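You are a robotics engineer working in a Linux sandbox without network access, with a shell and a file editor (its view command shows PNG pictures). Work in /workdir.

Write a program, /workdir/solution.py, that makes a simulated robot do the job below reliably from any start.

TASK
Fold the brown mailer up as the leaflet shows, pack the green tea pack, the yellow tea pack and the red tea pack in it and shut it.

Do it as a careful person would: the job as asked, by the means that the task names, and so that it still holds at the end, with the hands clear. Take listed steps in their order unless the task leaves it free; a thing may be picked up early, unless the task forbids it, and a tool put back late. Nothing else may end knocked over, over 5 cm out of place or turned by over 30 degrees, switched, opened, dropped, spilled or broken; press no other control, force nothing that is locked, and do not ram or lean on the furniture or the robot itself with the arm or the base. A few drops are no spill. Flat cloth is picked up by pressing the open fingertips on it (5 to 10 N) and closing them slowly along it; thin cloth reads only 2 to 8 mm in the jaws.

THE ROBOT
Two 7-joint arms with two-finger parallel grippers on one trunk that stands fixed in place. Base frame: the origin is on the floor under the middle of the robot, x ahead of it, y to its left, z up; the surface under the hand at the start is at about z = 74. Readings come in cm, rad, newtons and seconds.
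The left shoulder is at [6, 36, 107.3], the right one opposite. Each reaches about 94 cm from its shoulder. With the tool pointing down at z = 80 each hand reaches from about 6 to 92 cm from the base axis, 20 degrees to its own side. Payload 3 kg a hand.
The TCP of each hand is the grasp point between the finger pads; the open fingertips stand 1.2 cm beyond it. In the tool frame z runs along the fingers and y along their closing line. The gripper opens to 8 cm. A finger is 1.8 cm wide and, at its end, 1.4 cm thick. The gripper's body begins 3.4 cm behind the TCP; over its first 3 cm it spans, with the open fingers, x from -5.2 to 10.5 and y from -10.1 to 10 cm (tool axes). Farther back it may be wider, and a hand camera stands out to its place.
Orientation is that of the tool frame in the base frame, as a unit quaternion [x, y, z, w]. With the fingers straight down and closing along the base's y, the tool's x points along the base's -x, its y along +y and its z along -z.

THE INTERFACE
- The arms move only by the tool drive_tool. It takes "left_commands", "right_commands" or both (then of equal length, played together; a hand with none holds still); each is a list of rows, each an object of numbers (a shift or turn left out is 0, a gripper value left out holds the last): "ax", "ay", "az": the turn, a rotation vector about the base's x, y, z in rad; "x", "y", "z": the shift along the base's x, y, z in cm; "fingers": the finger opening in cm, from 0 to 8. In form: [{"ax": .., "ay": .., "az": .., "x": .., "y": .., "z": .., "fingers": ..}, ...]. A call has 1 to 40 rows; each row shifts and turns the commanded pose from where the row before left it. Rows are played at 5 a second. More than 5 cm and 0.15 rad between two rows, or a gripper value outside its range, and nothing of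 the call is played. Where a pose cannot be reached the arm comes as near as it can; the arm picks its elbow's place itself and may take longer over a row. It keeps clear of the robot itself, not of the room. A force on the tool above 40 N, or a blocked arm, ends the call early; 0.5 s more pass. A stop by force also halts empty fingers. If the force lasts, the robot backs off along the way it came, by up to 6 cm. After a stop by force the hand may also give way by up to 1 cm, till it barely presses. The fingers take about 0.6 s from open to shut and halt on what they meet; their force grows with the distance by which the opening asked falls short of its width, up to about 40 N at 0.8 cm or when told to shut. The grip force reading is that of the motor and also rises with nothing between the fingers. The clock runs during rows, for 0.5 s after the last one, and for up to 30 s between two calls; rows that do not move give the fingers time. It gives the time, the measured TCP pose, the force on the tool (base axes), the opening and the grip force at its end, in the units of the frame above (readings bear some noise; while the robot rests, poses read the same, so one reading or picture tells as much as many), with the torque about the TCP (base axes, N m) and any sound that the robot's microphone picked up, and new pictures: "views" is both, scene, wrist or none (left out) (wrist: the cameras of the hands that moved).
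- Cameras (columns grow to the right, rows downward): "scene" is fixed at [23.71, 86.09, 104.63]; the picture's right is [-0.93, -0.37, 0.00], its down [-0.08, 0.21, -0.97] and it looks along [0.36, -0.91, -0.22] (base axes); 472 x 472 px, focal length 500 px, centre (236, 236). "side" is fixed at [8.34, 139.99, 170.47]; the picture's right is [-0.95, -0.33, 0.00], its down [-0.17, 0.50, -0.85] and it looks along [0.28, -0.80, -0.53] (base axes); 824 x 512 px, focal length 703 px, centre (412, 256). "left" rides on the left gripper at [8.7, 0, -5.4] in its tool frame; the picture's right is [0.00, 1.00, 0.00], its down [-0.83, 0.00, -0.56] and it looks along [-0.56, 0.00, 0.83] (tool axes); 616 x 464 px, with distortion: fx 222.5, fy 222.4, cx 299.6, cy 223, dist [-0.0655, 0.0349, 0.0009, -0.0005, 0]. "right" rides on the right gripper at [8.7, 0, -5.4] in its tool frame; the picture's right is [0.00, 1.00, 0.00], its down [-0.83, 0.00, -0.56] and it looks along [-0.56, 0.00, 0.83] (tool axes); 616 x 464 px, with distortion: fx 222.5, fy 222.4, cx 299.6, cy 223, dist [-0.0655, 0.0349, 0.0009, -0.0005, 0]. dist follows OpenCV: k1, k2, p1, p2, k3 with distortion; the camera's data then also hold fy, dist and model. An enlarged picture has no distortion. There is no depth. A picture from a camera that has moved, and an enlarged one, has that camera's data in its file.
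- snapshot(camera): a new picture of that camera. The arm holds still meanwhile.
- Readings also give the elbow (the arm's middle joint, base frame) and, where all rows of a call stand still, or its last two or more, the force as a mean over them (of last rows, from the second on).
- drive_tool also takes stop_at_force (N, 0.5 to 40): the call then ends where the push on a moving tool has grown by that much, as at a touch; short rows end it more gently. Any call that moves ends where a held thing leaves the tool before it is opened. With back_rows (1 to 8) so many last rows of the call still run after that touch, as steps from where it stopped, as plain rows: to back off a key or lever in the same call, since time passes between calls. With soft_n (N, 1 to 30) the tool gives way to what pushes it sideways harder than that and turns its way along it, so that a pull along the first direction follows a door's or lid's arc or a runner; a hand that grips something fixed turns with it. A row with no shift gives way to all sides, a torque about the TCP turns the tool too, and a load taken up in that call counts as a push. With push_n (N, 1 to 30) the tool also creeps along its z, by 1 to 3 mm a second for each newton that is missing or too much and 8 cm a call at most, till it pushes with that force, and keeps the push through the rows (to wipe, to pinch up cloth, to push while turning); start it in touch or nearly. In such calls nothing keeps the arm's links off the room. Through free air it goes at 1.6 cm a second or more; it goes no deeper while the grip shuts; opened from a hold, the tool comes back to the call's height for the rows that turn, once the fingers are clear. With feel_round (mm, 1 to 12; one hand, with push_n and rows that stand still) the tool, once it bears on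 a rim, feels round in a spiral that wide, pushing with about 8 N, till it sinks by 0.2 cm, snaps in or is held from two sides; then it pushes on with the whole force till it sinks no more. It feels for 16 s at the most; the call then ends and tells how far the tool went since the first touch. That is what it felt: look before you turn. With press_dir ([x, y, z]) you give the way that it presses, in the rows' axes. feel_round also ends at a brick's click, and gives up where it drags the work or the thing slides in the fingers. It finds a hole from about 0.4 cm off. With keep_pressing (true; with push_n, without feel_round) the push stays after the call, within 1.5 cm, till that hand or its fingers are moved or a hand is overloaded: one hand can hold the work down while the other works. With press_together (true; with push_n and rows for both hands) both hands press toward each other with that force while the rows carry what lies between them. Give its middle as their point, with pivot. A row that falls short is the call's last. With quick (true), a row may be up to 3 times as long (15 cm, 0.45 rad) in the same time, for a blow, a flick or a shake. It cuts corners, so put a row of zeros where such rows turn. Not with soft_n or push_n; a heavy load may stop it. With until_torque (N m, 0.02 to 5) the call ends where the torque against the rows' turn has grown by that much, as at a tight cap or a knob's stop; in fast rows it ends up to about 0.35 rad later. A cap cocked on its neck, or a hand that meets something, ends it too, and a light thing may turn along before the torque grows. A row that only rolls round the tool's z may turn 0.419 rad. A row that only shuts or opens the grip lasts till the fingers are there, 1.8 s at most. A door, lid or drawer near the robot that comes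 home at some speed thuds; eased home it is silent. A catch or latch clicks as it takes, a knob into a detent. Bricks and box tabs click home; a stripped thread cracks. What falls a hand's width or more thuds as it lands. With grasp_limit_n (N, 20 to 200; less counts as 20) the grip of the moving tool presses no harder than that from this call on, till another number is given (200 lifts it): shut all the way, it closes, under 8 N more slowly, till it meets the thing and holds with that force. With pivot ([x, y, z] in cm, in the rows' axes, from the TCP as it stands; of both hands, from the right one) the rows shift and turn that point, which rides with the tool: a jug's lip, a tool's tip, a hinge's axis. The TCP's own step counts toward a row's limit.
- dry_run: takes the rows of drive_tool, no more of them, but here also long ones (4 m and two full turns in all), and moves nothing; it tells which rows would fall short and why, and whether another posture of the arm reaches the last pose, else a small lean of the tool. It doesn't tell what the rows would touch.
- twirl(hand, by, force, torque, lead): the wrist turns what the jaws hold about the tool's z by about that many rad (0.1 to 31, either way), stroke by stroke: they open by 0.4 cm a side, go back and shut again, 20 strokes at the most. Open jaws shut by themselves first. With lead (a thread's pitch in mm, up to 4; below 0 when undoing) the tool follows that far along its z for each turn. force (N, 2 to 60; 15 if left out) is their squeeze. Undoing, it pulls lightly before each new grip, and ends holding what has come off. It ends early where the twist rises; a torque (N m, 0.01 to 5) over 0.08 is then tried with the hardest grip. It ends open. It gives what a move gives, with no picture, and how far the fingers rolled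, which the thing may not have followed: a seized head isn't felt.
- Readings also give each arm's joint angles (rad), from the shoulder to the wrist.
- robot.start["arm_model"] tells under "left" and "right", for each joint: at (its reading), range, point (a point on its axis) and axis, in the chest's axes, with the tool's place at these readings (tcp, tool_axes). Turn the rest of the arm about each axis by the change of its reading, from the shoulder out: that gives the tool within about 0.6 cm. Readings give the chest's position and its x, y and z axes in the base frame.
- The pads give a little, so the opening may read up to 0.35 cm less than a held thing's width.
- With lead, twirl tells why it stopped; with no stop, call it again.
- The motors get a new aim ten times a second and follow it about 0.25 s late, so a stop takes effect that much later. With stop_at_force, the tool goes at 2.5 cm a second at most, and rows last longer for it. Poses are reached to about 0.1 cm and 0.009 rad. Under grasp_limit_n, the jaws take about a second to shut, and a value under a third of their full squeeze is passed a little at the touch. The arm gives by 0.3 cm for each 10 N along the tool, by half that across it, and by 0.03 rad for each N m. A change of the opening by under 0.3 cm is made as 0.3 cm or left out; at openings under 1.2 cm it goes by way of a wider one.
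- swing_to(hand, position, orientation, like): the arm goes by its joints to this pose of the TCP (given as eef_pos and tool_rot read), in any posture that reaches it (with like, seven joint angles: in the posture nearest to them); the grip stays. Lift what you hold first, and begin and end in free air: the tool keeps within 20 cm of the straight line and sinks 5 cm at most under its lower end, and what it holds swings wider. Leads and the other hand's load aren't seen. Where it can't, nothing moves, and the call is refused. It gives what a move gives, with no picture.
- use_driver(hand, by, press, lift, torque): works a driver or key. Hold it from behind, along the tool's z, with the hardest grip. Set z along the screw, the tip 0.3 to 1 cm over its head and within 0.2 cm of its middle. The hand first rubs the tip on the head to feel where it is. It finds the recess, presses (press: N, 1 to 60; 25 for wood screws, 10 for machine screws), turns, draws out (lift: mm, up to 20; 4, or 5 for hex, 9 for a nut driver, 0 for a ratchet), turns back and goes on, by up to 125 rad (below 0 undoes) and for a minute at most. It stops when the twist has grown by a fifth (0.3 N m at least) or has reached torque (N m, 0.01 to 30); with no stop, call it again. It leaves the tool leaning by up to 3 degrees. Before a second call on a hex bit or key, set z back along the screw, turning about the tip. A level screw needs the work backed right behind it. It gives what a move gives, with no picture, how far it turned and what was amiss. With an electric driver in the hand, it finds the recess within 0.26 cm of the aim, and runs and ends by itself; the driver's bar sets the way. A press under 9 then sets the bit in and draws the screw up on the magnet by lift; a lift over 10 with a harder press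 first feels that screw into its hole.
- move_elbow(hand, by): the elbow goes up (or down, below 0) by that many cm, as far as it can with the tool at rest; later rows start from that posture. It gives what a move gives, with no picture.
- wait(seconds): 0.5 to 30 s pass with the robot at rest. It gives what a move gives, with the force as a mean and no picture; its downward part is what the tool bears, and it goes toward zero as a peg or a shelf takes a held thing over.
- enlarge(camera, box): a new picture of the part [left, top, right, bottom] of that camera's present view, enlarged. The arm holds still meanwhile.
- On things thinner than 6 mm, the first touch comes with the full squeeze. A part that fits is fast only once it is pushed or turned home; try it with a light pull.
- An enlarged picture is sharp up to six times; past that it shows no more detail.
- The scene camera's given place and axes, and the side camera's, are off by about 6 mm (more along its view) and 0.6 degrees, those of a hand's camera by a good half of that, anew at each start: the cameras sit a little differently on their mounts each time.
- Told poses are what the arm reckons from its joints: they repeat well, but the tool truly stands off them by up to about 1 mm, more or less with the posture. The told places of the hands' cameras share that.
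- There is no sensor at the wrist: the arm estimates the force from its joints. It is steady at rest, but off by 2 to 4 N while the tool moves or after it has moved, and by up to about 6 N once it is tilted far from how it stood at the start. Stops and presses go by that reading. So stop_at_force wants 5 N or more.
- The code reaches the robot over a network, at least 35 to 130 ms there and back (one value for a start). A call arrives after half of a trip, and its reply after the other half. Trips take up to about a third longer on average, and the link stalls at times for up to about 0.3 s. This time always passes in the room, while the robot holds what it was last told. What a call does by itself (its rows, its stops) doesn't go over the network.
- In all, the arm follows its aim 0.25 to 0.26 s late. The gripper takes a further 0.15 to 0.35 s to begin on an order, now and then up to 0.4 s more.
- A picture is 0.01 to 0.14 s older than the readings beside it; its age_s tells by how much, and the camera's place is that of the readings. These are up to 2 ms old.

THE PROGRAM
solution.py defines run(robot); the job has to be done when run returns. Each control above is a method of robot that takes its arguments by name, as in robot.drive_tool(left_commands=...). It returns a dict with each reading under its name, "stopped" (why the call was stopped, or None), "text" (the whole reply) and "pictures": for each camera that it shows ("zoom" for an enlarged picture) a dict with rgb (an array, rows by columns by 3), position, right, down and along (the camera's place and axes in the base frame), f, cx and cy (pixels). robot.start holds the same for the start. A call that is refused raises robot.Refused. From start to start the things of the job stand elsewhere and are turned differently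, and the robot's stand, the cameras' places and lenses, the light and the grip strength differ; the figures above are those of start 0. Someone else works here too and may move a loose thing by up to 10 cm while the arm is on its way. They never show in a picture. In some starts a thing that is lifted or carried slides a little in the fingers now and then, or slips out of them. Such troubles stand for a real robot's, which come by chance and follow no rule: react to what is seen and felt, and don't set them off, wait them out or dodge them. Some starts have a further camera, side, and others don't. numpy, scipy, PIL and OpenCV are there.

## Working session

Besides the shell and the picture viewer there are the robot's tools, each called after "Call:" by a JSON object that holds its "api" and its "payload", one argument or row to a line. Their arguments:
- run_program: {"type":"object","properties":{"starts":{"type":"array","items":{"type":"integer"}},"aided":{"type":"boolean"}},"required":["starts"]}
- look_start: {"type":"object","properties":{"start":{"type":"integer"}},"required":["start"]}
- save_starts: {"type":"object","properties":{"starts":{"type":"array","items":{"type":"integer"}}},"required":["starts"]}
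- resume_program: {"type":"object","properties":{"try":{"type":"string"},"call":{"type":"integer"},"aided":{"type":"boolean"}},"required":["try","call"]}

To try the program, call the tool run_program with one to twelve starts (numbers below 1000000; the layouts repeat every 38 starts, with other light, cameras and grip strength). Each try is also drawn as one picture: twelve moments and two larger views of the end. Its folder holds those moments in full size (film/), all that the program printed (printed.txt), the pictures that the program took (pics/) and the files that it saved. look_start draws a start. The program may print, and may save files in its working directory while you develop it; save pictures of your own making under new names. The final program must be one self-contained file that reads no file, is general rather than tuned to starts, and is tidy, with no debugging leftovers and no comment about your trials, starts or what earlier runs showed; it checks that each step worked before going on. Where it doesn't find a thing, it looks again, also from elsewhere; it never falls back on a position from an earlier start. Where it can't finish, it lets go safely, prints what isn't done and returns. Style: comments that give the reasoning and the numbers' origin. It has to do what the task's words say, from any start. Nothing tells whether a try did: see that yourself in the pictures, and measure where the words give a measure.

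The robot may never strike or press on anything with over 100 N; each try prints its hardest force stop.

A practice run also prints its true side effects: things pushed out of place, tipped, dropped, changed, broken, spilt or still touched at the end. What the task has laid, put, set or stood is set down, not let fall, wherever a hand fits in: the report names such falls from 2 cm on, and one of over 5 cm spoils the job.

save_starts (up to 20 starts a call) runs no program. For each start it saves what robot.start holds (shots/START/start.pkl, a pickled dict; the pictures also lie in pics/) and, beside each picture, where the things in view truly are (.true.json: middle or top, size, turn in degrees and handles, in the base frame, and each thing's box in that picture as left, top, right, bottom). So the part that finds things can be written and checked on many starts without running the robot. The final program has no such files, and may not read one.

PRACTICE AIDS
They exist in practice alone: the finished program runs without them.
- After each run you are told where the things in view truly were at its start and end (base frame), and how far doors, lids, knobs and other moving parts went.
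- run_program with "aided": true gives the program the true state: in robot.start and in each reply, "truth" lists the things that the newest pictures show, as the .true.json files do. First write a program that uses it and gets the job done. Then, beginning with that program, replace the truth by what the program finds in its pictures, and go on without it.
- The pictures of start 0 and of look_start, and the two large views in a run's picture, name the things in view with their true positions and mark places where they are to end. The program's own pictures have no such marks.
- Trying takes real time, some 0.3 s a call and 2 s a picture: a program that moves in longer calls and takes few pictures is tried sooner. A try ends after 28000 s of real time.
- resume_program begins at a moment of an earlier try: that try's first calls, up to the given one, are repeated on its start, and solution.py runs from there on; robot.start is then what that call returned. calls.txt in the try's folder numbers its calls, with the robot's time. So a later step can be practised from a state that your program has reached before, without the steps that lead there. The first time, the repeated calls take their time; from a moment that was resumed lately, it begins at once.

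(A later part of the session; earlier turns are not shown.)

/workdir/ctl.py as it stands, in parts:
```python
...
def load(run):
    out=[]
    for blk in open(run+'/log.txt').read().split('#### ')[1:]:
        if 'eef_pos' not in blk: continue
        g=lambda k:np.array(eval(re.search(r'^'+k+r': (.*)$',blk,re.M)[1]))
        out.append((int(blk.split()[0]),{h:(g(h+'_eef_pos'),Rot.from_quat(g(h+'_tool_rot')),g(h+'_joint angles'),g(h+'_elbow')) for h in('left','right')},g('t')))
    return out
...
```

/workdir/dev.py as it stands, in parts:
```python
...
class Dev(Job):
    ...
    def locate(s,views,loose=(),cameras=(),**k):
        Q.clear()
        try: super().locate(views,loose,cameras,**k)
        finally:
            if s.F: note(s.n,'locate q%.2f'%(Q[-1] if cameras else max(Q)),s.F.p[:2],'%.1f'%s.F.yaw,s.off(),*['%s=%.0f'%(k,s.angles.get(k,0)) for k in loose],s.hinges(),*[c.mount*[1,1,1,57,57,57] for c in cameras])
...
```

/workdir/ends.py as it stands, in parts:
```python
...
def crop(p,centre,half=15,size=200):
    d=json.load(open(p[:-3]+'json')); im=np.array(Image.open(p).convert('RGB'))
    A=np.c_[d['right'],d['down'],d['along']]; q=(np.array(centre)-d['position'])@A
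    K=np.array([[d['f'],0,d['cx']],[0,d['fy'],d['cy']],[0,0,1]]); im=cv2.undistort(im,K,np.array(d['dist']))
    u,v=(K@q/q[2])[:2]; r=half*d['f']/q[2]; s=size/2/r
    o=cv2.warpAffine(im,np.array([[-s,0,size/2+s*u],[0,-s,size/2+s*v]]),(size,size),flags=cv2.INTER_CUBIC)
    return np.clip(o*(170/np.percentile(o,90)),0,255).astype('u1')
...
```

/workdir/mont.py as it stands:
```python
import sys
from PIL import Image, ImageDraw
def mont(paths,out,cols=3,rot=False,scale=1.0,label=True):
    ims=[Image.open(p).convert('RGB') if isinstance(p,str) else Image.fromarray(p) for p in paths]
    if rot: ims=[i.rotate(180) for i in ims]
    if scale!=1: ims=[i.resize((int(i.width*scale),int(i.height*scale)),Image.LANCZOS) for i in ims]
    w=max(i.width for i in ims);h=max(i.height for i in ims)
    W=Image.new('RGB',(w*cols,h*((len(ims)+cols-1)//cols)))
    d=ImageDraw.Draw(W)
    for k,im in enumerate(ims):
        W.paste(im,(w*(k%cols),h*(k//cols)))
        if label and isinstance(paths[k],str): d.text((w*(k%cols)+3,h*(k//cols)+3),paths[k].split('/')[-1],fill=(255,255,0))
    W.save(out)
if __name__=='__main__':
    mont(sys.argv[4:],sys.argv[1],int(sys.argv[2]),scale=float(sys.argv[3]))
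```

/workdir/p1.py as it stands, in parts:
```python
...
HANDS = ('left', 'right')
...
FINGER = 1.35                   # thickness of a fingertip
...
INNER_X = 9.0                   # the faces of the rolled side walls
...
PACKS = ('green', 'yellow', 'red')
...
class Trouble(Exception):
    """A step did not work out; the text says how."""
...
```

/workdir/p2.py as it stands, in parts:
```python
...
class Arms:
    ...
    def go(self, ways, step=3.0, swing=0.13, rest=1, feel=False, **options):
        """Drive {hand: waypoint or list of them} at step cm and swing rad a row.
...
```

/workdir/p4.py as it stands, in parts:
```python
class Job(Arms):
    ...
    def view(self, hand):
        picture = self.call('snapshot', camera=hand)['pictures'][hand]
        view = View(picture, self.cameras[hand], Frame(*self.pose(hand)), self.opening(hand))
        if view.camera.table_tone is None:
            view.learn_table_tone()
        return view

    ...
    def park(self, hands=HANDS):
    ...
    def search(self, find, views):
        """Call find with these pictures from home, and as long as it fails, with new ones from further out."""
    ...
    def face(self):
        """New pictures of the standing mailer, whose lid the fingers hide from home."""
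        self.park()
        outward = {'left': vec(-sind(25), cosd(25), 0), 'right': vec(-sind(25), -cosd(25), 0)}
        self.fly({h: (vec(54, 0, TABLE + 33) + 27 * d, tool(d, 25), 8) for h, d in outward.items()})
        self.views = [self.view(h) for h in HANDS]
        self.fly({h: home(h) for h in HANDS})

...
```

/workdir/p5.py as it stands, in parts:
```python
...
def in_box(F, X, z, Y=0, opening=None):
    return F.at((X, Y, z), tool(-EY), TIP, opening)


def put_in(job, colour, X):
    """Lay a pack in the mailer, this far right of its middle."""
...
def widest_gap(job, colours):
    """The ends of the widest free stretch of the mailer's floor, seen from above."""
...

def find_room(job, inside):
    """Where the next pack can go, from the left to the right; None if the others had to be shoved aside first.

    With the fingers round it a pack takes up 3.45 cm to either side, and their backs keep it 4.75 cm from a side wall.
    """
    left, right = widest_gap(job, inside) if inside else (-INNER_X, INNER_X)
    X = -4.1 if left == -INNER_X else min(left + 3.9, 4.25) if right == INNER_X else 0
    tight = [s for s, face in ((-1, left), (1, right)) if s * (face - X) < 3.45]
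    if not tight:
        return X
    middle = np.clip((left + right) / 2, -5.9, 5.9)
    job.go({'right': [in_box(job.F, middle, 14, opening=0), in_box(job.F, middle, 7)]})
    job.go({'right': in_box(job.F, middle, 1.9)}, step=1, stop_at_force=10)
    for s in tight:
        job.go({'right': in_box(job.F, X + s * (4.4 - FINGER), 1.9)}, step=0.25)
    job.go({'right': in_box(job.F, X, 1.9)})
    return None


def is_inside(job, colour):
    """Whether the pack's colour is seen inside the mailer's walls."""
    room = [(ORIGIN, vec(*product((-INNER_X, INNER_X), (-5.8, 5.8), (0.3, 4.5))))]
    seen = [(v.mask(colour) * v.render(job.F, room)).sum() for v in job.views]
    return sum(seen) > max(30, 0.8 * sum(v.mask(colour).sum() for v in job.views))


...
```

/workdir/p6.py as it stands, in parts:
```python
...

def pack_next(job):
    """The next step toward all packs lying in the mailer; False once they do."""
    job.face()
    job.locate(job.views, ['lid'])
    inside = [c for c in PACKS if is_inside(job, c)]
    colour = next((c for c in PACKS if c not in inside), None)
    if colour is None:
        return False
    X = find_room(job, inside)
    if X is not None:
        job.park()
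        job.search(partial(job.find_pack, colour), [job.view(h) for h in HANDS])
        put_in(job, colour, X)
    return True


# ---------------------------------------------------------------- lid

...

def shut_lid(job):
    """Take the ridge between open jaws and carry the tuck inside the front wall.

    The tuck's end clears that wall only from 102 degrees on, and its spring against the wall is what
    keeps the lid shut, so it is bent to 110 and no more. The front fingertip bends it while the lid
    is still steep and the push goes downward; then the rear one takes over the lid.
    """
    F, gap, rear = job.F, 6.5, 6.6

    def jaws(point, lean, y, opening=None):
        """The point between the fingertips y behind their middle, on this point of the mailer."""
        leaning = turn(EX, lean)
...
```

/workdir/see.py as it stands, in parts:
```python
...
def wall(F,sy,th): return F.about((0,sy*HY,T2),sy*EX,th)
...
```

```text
truly, parts that move: brown mailer right lid wing turns from 90 (shut) to 0 (open) degrees: 0 at the start, 0 to 159 on the way, 93.1 at the end; brown mailer front wall turns from 90 (shut) to 0 (open) degrees: 0 at the start, 0 to 91.9 on the way, 89.9 at the end; brown mailer left front ear turns from 90 (shut) to 0 (open) degrees: -0 at the start, -0.6 to 157.3 on the way, 89.5 at the end; brown mailer right back ear turns from 90 (shut) to 0 (open) degrees: 0 at the start, 0 to 153.9 on the way, 89.5 at the end; brown mailer tuck flap turns from 90 (shut) to 0 (open) degrees: -0 at the start, -0.4 to 120.6 on the way, 67.6 at the end; brown mailer right front ear turns from 90 (shut) to 0 (open) degrees: -0 at the start, -1.1 to 156.1 on the way, 89.5 at the end; brown mailer lid turns from 90 (shut) to 0 (open) degrees: -0 at the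 start, -1.5 to 68.3 on the way, 40.9 at the end; brown mailer back wall turns from 90 (shut) to 0 (open) degrees: -0 at the start, -0 to 91.3 on the way, 90.8 at the end
Trying again, as stopped in row 12 (right hand): the force on the tool passed its limit at 42 N (the readings are from after the stop); the commanded pose is now the measured one.
Trying again, as stopped in row 12 (right hand): the force on the tool passed its limit at 43 N (the readings are from after the stop); the commanded pose is now the measured one.
Trying again, as stopped in row 12 (right hand): the force on the tool passed its limit at 41 N (the readings are from after the stop); the commanded pose is now the measured one.
Trying again, as stopped in row 12 (right hand): the force on the tool passed its limit at 41 N (the readings are from after the stop); the commanded pose is now the measured one.
Trying again, as stopped in row 12 (right hand): the force on the tool passed its limit at 40 N (the readings are from after the stop); the commanded pose is now the measured one.
Trying again, as a pose was out of reach.
Stopped, as a pose was out of reach. Not done: shutting the lid

start 1023: the program ran to its end; ended at 1024 s after 506 calls; force stops 2, the hardest at 46 N; side effects: none; picture: runs/133_start1023/film.png
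truly, at the start (base frame, cm): brown mailer middle [63.3, -0.2, 74.1], turned 64.0 degrees; green tea pack middle [71.4, 32.2, 75.5], turned -125.0 degrees; brown mailer inside top [63.0, 0.0, 74.3], turned 64.0 degrees; yellow tea pack middle [71.7, -26.7, 75.5], turned 35.0 degrees; red tea pack middle [50.9, -27.7, 75.5], turned 128.0 degrees; brown mailer left inner wall middle [54.8, -17.3, 74.1], turned to 0.0 degrees (shut 90.0, open 0.0); brown mailer left wall top middle [56.2, -14.5, 74.1], turned to 0.0 degrees (shut 90.0, open 0.0); brown mailer right lid wing middle [52.4, 17.3, 74.1], turned to 0.0 degrees (shut 90.0, open 0.0); brown mailer right back ear middle [60.9, 14.5, 74.1], turned to 0.0 degrees (shut 90.0, open 0.0); brown mailer left outer wall middle [57.7, -11.6, 74.1], turned to -0.0 degrees (shut 90.0, open 0.0); brown mailer left front ear middle [65.7, -14.8, 74.1], turned to -0.0 degrees (shut 90.0, open 0.0); brown mailer lid middle [47.7, 7.6, 74.1], turned to -0.0 degrees (shut 90.0, open 0.0); brown mailer left back ear middle [50.2, -7.2, 74.1], turned to 0.0 degrees (shut 90.0, open 0.0); brown mailer right wall top middle [70.4, 14.2, 74.1], turned to 0.0 degrees (shut 90.0, open 0.0); brown mailer right outer wall middle [69.0, 11.3, 74.1], turned to -0.0 degrees (shut 90.0, open 0.0); brown mailer right inner wall middle [71.8, 17.0, 74.1], turned to 0.0 degrees (shut 90.0, open 0.0)
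truly, at the end (base frame, cm): brown mailer middle [53.4, -0.1, 74.1], turned -107.0 degrees; green tea pack middle [55.3, 5.9, 75.8], turned -107.0 degrees; brown mailer inside top [53.8, -0.2, 74.3], turned -107.0 degrees; yellow tea pack middle [54.0, 2.0, 75.8], turned 72.0 degrees; red tea pack middle [52.1, -3.9, 75.8], turned 72.0 degrees; brown mailer right wall top middle [50.6, -9.2, 80.0], turned to 88.9 degrees (shut 90.0, open 0.0); brown mailer left wall top middle [56.2, 9.0, 80.0], turned to 88.3 degrees (shut 90.0, open 0.0); brown mailer left front ear middle [53.1, 9.9, 77.0], turned to 89.5 degrees (shut 90.0, open 0.0); brown mailer right outer wall middle [50.5, -9.5, 77.1], turned to 89.5 degrees (shut 90.0, open 0.0); brown mailer right back ear middle [53.7, -10.2, 76.9], turned to 89.5 degrees (shut 90.0, open 0.0); brown mailer right lid wing middle [50.9, -8.3, 77.6], turned to 92.8 degrees (shut 90.0, open 0.0); brown mailer right inner wall middle [50.7, -8.9, 77.1], turned to 90.4 degrees (shut 90.0, open 0.0); brown mailer left outer wall middle [56.3, 9.3, 77.1], turned to 89.5 degrees (shut 90.0, open 0.0); brown mailer right front ear middle [47.4, -8.2, 77.0], turned to 89.5 degrees (shut 90.0, open 0.0); brown mailer left lid wing middle [56.0, 8.1, 77.6], turned to 92.2 degrees (shut 90.0, open 0.0); brown mailer left inner wall middle [56.1, 8.6, 77.1], turned to 91.0 degrees (shut 90.0, open 0.0)
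truly, parts that move: brown mailer left inner wall turns from 90 (shut) to 0 (open) degrees: 0 at the start, 0 to 108.9 on the way, 91 at the end; brown mailer left wall top turns from 90 (shut) to 0 (open) degrees: 0 at the start, 0 to 94 on the way, 88.3 at the end; brown mailer right lid wing turns from 90 (shut) to 0 (open) degrees: 0 at the start, 0 to 158.4 on the way, 92.8 at the end; brown mailer right back ear turns from 90 (shut) to 0 (open) degrees: 0 at the start, 0 to 157 on the way, 89.5 at the end; brown mailer left outer wall turns from 90 (shut) to 0 (open) degrees: -0 at the start, -0 to 90 on the way, 89.5 at the end; brown mailer left front ear turns from 90 (shut) to 0 (open) degrees: -0 at the start, -0.3 to 158.9 on the way, 89.5 at the end; brown mailer lid turns from 90 (shut) to 0 (open) degrees: -0 at the start, -1.8 to 90.7 on the way, 90.7 at the end; brown mailer left back ear turns from 90 (shut) to 0 (open) degrees: 0 at the start, 0 to 157.6 on the way, 89.5 at the end
Trying again, as stopped in row 12 (right hand): the force on the tool passed its limit at 46 N (the readings are from after the stop); the commanded pose is now the measured one.
Trying again, as stopped in row 12 (right hand): the force on the tool passed its limit at 45 N (the readings are from after the stop); the commanded pose is now the measured one.
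The mailer is folded, packed and shut.
```

```bash
cd /workdir && ls runs/133_start1022 | head; ls runs/133_start1022/pics | wc -l; grep -n "" runs/133_start1022/calls.txt | sed -n '1,3p' | cut -c1-250; cat ends.py; cat rv.py
```

```text
calls.txt
film
film.png
pics
printed.txt
solution.py
344
1:1 1.2 s drive_tool
2:2 3.3 s drive_tool
3:3 3.4 s snapshot
"""ends.py RUN: montage of the packed box and the end (both hand cameras) of each try -> m1.png"""
import sys,glob,json,numpy as np,cv2
from PIL import Image
def crop(p,centre,half=15,size=200):
    d=json.load(open(p[:-3]+'json')); im=np.array(Image.open(p).convert('RGB'))
    A=np.c_[d['right'],d['down'],d['along']]; q=(np.array(centre)-d['position'])@A
    K=np.array([[d['f'],0,d['cx']],[0,d['fy'],d['cy']],[0,0,1]]); im=cv2.undistort(im,K,np.array(d['dist']))
    u,v=(K@q/q[2])[:2]; r=half*d['f']/q[2]; s=size/2/r
    o=cv2.warpAffine(im,np.array([[-s,0,size/2+s*u],[0,-s,size/2+s*v]]),(size,size),flags=cv2.INTER_CUBIC)
    return np.clip(o*(170/np.percentile(o,90)),0,255).astype('u1')
def isface(p):
    d=json.load(open(p[:-3]+'json')); x,y,z=d['position']; return abs(abs(y)-33.6)<3 and x<42 and z>105 and abs(d['along'][2]+0.5)<0.15
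T=[]
for d in sorted(glob.glob('runs/%s_*'%sys.argv[1])):
    P=sorted((p for p in glob.glob(d+'/pics/*.png') if '/000_' not in p),key=lambda p:int(p.split('/')[-1].split('_')[0]))
    last=json.load(open(P[-1][:-3]+'json'))['position']; F=[p for p in P if np.linalg.norm(np.subtract(json.load(open(p[:-3]+'json'))['position'],last))<.5]
    c=(54.3,-.5,77); t=np.hstack([crop(F[-5],(52,0,78)),crop(P[-2],c),crop(P[-1],c)])
    cv2.putText(t,d.split('start')[1],(3,14),0,.5,(255,0,0),1); T.append(t)
T+=[0*T[0]]*(len(T)%2)
Image.fromarray(np.vstack([np.hstack(T[i:i+2]) for i in range(0,len(T),2)])).save('m1.png')
"""offline views of a run: from rv import *; j=job_at('069_26',n); v=view_at('069_26',n,j)"""
import re,glob,json,pickle,sys
from PIL import Image
exec(''.join(open('/workdir/p%d.py'%i).read() for i in range(1,7)))
from mont import mont
np.set_printoptions(precision=2,suppress=True,legacy='1.25')
def rdir(run): return glob.glob('/workdir/runs/'+run.replace('_','_start'))[0]
_L={}
def calls(run):
    if run not in _L:
        out={}; last=None; pics=sorted((p for p in glob.glob(rdir(run)+'/pics/*.png') if '/000_' not in p),key=lambda p:int(p.split('/')[-1].split('_')[0])); k=0
        B=open(rdir(run)+'/log.txt').read().split('#### ')[1:]; ns=sum(b.split()[1]=='snapshot' for b in B); pics=pics[-ns:]
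        for b in B:
            n=int(b.split()[0])
            if 'eef_pos' in b: last={m[1]:eval(m[2]) for m in re.finditer(r'^((?:left|right)_[\w ]+): (.*)$',b,re.M)}
            out[n]=[last,None]
            if b.split()[1]=='snapshot': out[n][1]=pics[k]; k+=1
        _L[run]=out
    return _L[run]
class R0:
    Refused=KeyError
    def __init__(s): s.start=pickle.load(open('/workdir/shots/0/start.pkl','rb'))
def job_at(run,n):
    j=Job(R0()); S=[l for l in open(rdir(run)+'/states.txt') if int(l.split()[0])<=n][-1]
    _,F,j.angles,j.table,cams,j.packed=eval(S.split(' ',1)[1])[:6]; j.F=Frame.flat(*F)
    for c,(m,t) in zip(j.cameras.values(),cams): c.mount=vec(*m); c.table_tone=vec(*t)
    return j
def view_at(run,n,j):
    r,p=calls(run)[n]; h=p.split('_')[-1][:-4]; pic=json.load(open(p[:-3]+'json')); pic['rgb']=np.array(Image.open(p).convert('RGB'))
    v=View(pic,j.cameras[h],Frame(r[h+'_eef_pos'],Rot.from_quat(r[h+'_tool_rot'])),r[h+'_opening'])
    v.rgb=cv2.undistort(pic['rgb'],vec((v.f[0],0,v.c[0]),(0,v.f[1],v.c[1]),(0,0,1)),vec(*pic['dist'])); v.hand=h; return v
def draw(v,j,angles=None,zoom=2.5,size=(220,170),colours=('brown',),gain=1):
    c=v.project(j.F((0,3,6))); x0,y0=int(np.clip(c[0]-size[0]/2,0,616-size[0])),int(np.clip(c[1]-size[1]/2,0,464-size[1]))
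    crop=lambda a:cv2.resize(a[y0:y0+size[1],x0:x0+size[0]],None,fx=zoom,fy=zoom,interpolation=cv2.INTER_LINEAR)
    im=np.clip(crop(v.rgb).astype('f4')*gain,0,255).astype('u1')
    for k in colours: cv2.drawContours(im,cv2.findContours((crop(v.mask(k))>.5).astype('u1'),cv2.RETR_LIST,1)[0],-1,(255,255,255))
    for panel in mailer(angles or j.angles):
        px=v.hull(j.F,panel)[1]
        if len(px): cv2.polylines(im,[np.rint((px-(x0,y0)+.5)*zoom).astype('i4')],True,(0,255,255))
    return im
```

View /workdir/runs/133_start1022/film.png

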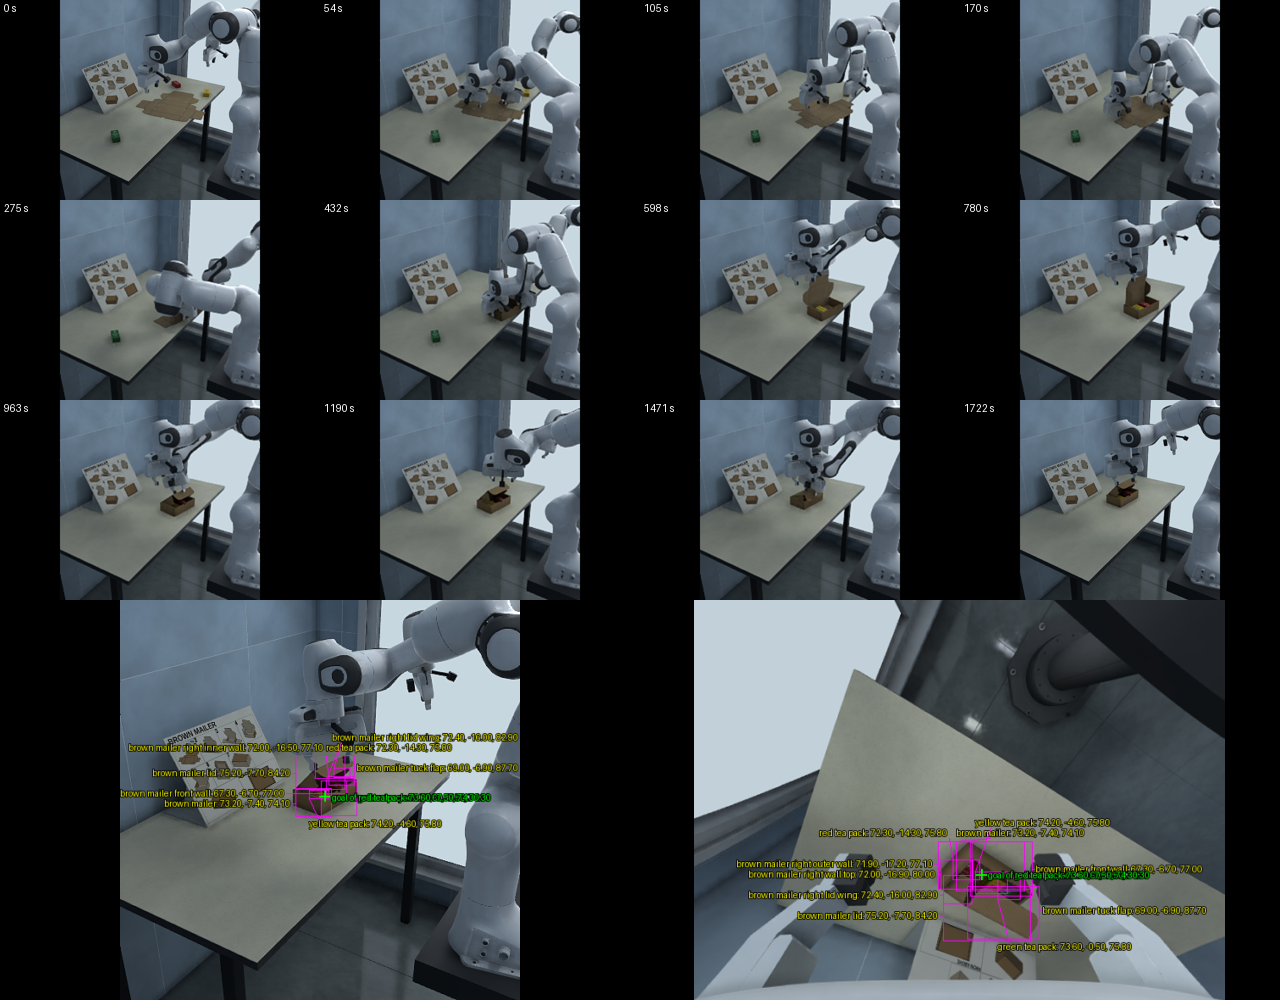

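```bash
cd /workdir && cat > faces.py <<'E'
"""faces.py RUN_START: all 'face' pictures of a try (left, right) -> m1.png"""
import sys,glob,json,numpy as np,cv2
from PIL import Image
exec(open('ends.py').read().split('def isface')[0])
d=glob.glob('runs/'+sys.argv[1].replace('_','_start'))[0]
P=sorted((p for p in glob.glob(d+'/pics/*.png') if '/000_' not in p),key=lambda p:int(p.split('/')[-1].split('_')[0]))
J=[json.load(open(p[:-3]+'json')) for p in P]
F=[p for p,j in zip(P,J) if abs(abs(j['position'][1])-33.6)<3 and j['position'][0]<42 and j['position'][2]>105 and abs(j['along'][1])>.6]
a,b=map(int,sys.argv[2:4]); c=eval(sys.argv[4]) if len(sys.argv)>4 else (54,0,78)
T=[]
for p in F[2*a:2*b]:
    t=crop(p,c,17,240); cv2.putText(t,p.split('/')[-1][:-4],(3,14),0,.5,(255,0,0),1); T.append(t)
print(len(F)//2)
T+=[0*T[0]]*(-len(T)%6)
Image.fromarray(np.vstack([np.hstack(T[i:i+6]) for i in range(0,len(T),6)])).save('m1.png')
E
python faces.py 133_1022 0 12
```

```text
31
```

View /workdir/m1.png

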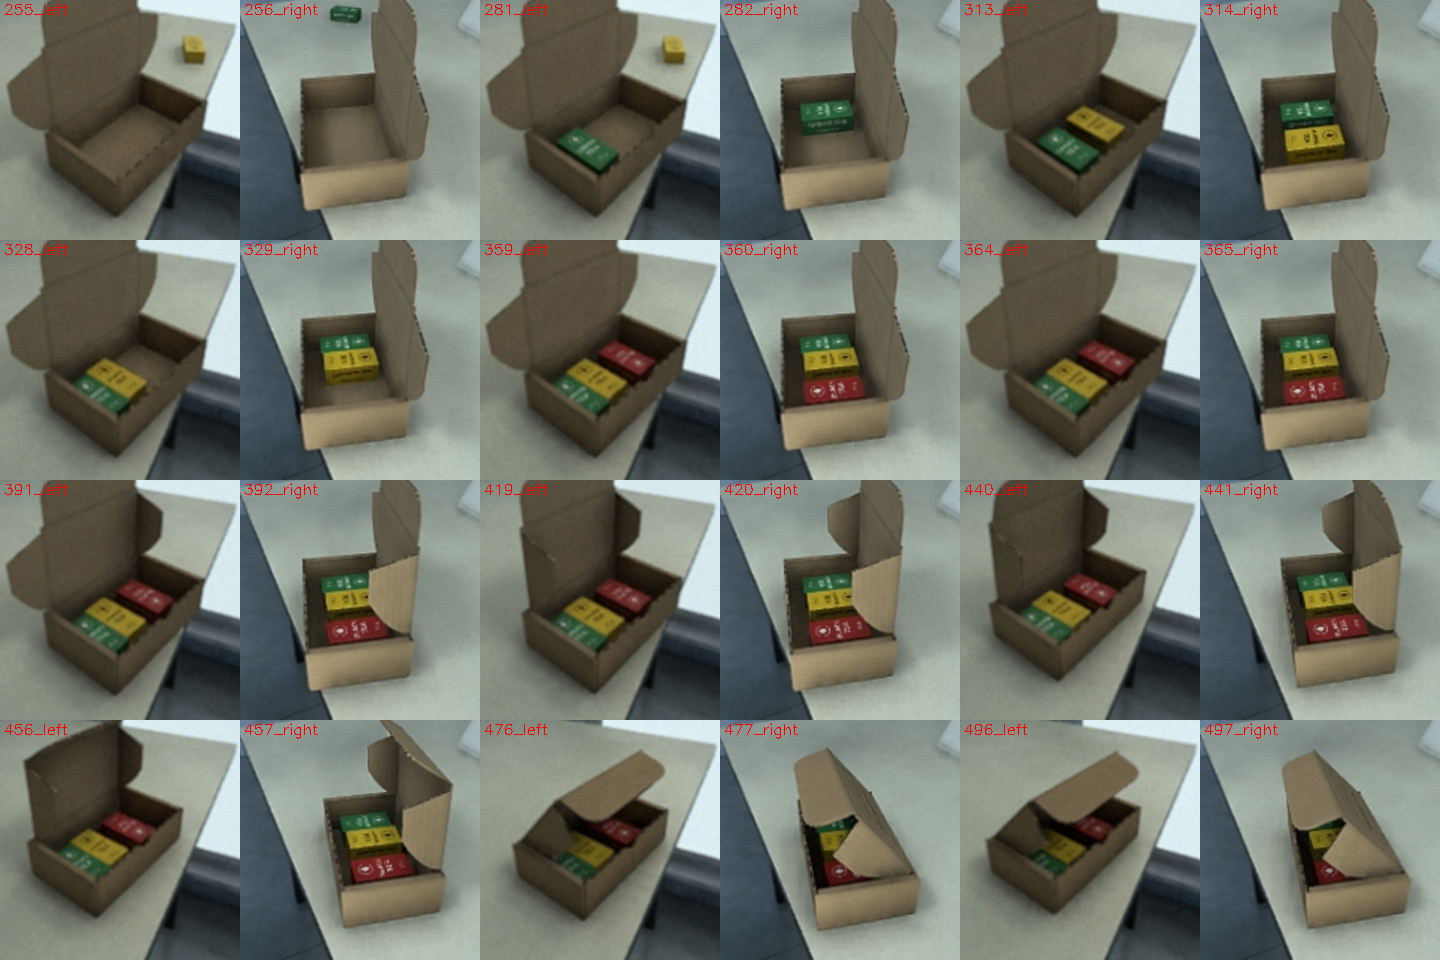

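```bash
cd /workdir && awk '{print $1,$2,$4,$5,$6,$7,$8}' runs/133_start1022/calls.txt | sed -n '436,470p' | tr '\n' ';' ; python faces.py 133_1022 12 24 "(62,-3,78)"
```

```text
436 890.6 drive_tool    ;437 892.1 drive_tool    ;438 893.3 drive_tool    ;439 895.0 drive_tool    ;440 897.1 drive_tool    ;441 898.2 swing_to    ;442 901.7 drive_tool    ;443 901.7 snapshot    ;444 901.8 snapshot    ;445 905.1 drive_tool    ;446 909.1 drive_tool    ;447 912.4 drive_tool    ;448 912.5 snapshot    ;449 913.6 drive_tool    ;450 913.7 snapshot    ;451 915.5 drive_tool    ;452 919.4 drive_tool    ;453 924.8 drive_tool    ;454 926.7 drive_tool    ;455 929.7 drive_tool    ;456 935.2 wait    ;457 936.8 drive_tool    ;458 938.5 drive_tool    ;459 940.6 drive_tool    ;460 941.7 swing_to    ;461 945.0 drive_tool    ;462 945.1 snapshot    ;463 945.1 snapshot    ;464 948.5 drive_tool    ;465 952.4 drive_tool    ;466 955.7 drive_tool    ;467 955.8 snapshot    ;468 956.9 drive_tool    ;469 957.0 snapshot    ;470 958.8 drive_tool    ;31
```

View /workdir/m1.png

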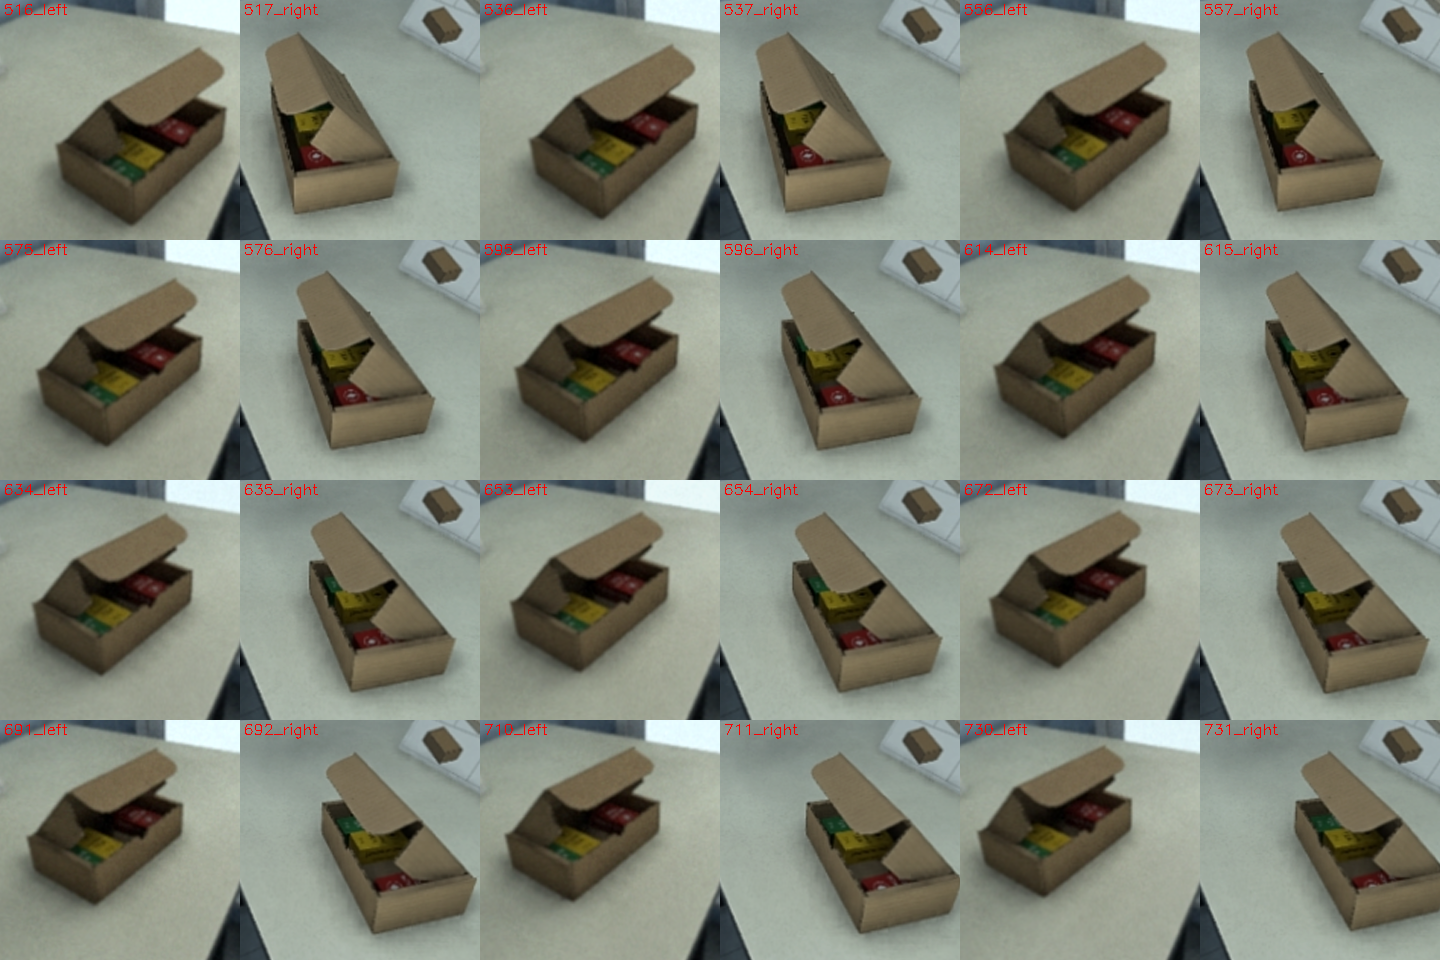

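```bash
cd /workdir && cat > solution.py <<'E'
import numpy as np
def run(robot):
    T={}
    for c in ('scene','left','right'):
        tr=robot.snapshot(camera=c)['truth']
        for t in (tr.get('things',tr) if isinstance(tr,dict) else tr): T[t['name']]=t
    m=T['brown mailer']; a=np.radians(m['yaw']); R=np.array([[np.cos(a),np.sin(a),0],[-np.sin(a),np.cos(a),0],[0,0,1]])
    print(m['centre'],m['yaw'],m.get('tilt'))
    for n,t in T.items():
        if 'pack' in n or 'lid' in n or 'tuck' in n: print(n,(R@np.subtract(t['centre'],m['centre'])).round(2),t.get('now'),t.get('yaw'))
E
```

```text
(no output)
```

Call:
{"api": "resume_program", "payload": {
  "try": "133_start1022",
  "call": 453,
  "aided": true
}}

```text
start 1022: the program ran to its end; ended at 925 s after 3 calls; force stops 1, the hardest at 42 N; side effects: parcel lid is still touched; parcel flap is still touched; picture: runs/134_start1022/film.png
truly, at the start (base frame, cm): brown mailer middle [62.2, 1.7, 74.1], turned -171.0 degrees; green tea pack middle [70.6, 45.8, 75.5], turned -132.0 degrees; brown mailer inside top [62.3, 1.3, 74.3], turned -171.0 degrees; yellow tea pack middle [51.0, -31.5, 75.5], turned 20.0 degrees; red tea pack middle [76.9, -33.6, 75.5], turned 56.0 degrees; brown mailer right lid wing middle [54.1, -17.3, 74.1], turned to 0.0 degrees (shut 90.0, open 0.0); brown mailer front wall middle [60.9, 10.4, 74.1], turned to 0.0 degrees (shut 90.0, open 0.0); brown mailer left front ear middle [72.8, 12.1, 74.1], turned to -0.0 degrees (shut 90.0, open 0.0); brown mailer right back ear middle [51.5, -8.7, 74.1], turned to 0.0 degrees (shut 90.0, open 0.0); brown mailer tuck flap middle [66.1, -23.7, 74.1], turned to -0.0 degrees (shut 90.0, open 0.0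); brown mailer right front ear middle [48.9, 8.5, 74.1], turned to -0.0 degrees (shut 90.0, open 0.0); brown mailer lid middle [64.8, -15.5, 74.1], turned to -0.0 degrees (shut 90.0, open 0.0); brown mailer back wall middle [63.5, -7.0, 74.1], turned to -0.0 degrees (shut 90.0, open 0.0); brown mailer right inner wall middle [43.2, -1.2, 74.1], turned to -0.0 degrees (shut 90.0, open 0.0); brown mailer right wall top middle [46.4, -0.7, 74.1], turned to -0.0 degrees (shut 90.0, open 0.0); brown mailer right outer wall middle [49.6, -0.2, 74.1], turned to -0.0 degrees (shut 90.0, open 0.0)
truly, at the end (base frame, cm): brown mailer middle [57.8, -1.7, 74.1], turned -104.0 degrees; green tea pack middle [59.4, 4.9, 75.8], turned -104.0 degrees; brown mailer inside top [58.2, -1.8, 74.3], turned -104.0 degrees; yellow tea pack middle [58.8, 0.7, 75.8], turned -103.0 degrees; red tea pack middle [56.8, -5.9, 75.8], turned 77.0 degrees; brown mailer tuck flap middle [51.8, -0.2, 81.8], turned to 80.0 degrees (shut 90.0, open 0.0); brown mailer lid middle [58.2, -1.8, 82.0], turned to 67.7 degrees (shut 90.0, open 0.0); brown mailer front wall middle [52.1, -0.3, 77.0], turned to 89.5 degrees (shut 90.0, open 0.0); brown mailer left lid wing middle [59.4, 6.7, 80.1], turned to 92.8 degrees (shut 90.0, open 0.0); brown mailer right lid wing middle [55.3, -10.0, 80.1], turned to 93.0 degrees (shut 90.0, open 0.0); brown mailer left wall top middle [60.1, 7.5, 80.0], turned to 88.8 degrees (shut 90.0, open 0.0); brown mailer right wall top middle [55.6, -11.0, 80.0], turned to 88.8 degrees (shut 90.0, open 0.0); brown mailer back wall middle [63.5, -3.1, 77.1], turned to 91.3 degrees (shut 90.0, open 0.0); brown mailer left front ear middle [56.9, 8.3, 76.9], turned to 89.5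 degrees (shut 90.0, open 0.0); brown mailer left inner wall middle [60.0, 7.2, 77.1], turned to 90.5 degrees (shut 90.0, open 0.0); brown mailer right front ear middle [52.4, -10.2, 76.9], turned to 89.5 degrees (shut 90.0, open 0.0)
truly, parts that move: brown mailer right lid wing turns from 90 (shut) to 0 (open) degrees: 0 at the start, 0 to 159 on the way, 93 at the end; brown mailer front wall turns from 90 (shut) to 0 (open) degrees: 0 at the start, 0 to 91.9 on the way, 89.5 at the end; brown mailer left front ear turns from 90 (shut) to 0 (open) degrees: -0 at the start, -0.6 to 157.3 on the way, 89.5 at the end; brown mailer right back ear turns from 90 (shut) to 0 (open) degrees: 0 at the start, 0 to 153.9 on the way, 89.5 at the end; brown mailer tuck flap turns from 90 (shut) to 0 (open) degrees: -0 at the start, -0.4 to 120.6 on the way, 80 at the end; brown mailer right front ear turns from 90 (shut) to 0 (open) degrees: -0 at the start, -1.1 to 156.1 on the way, 89.5 at the end; brown mailer lid turns from 90 (shut) to 0 (open) degrees: -0 at the start, -1.5 to 67.8 on the way, 67.7 at the end; brown mailer back wall turns from 90 (shut) to 0 (open) degrees: -0 at the start, -0 to 91.3 on the way, 91.3 at the end
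[57.8, -1.7, 74.1] -104.0 0
green tea pack [-6.79 -0.04  1.7 ] None -104.0
yellow tea pack [-2.57  0.39  1.7 ] None -103.0
red tea pack [4.32 0.05 1.7 ] None 77.0
brown mailer tuck flap [-0.   -6.18  7.7 ] 80.0 None
brown mailer lid [0.   0.41 7.9 ] 67.7 None
brown mailer left lid wing [-8.54 -0.48  6.  ] 92.8 None
brown mailer right lid wing [ 8.66 -0.42  6.  ] 93.0 None
```

```bash
cd /workdir && python - <<'E'
s=open('p5.py').read()
a=s.index('def find_room'); b=s.index('def is_inside')
s=s[:a]+'''def make_room(job, inside):
    """Clear the place for the next pack, from the left to the right; gives how far right of the middle it is.

    A pack with the fingers round it needs 3.65 cm to either side, and the fingers' backs keep it 4.75 cm
    from a side wall. The others are shoved no further than that, since the wings go down beside them.
    """
    F = job.F
    left, right = widest_gap(job, inside) if inside else (-INNER_X, INNER_X)
    X = -4.1 if left == -INNER_X else min(left + 3.8, 4.25) if right == INNER_X else 0
    shoves = [in_box(F, X + s * (3.65 - FINGER), 1.9) for s, face in ((-1, left), (1, right)) if s * (face - X) < 3.65]
    if shoves:
        middle = np.clip((left + right) / 2, -5.9, 5.9)
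        job.go({'right': [in_box(F, middle, 14, opening=0), in_box(F, middle, 7)]})
        job.go({'right': in_box(F, middle, 1.9)}, step=1, stop_at_force=10)
        job.go({'right': shoves + [in_box(F, X, 1.9)]}, step=0.25)
    return X


'''+s[b:]
open('p5.py','w').write(s)

s=open('p6.py').read()
a=s.index('def pack_next'); b=s.index('# ---------------------------------------------------------------- lid')
s=s[:a]+'''def pack_next(job):
    """Put the next pack in; False if all are in."""
    job.face()
    job.locate(job.views, ['lid'])
    inside = [c for c in PACKS if is_inside(job, c)]
    waiting = [c for c in PACKS if c not in inside]
    if waiting:
        X = make_room(job, inside)
        job.park()
        job.search(partial(job.find_pack, waiting[0]), [job.view(h) for h in HANDS])
        put_in(job, waiting[0], X)
    return bool(waiting)


'''+s[b:]
s=s.replace('''    else:
        shut_lid(job)
    return True
''','''    elif job.tried['lid'] < 5:      # each try at a blocked lid pushes the box a little further
        job.tried['lid'] += 1
        shut_lid(job)
    else:
        raise Trouble('the lid does not go shut')
    return True
''')
open('p6.py','w').write(s)
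E
./mk && python -c "import solution" && cat > sumry.py <<'E'
import sys,glob
for d in sorted(glob.glob('runs/%s_*'%sys.argv[1])): print(d[5:],open(d+'/printed.txt').read().replace('\n',' | ')[:300])
E
```

```text
(no output)
```

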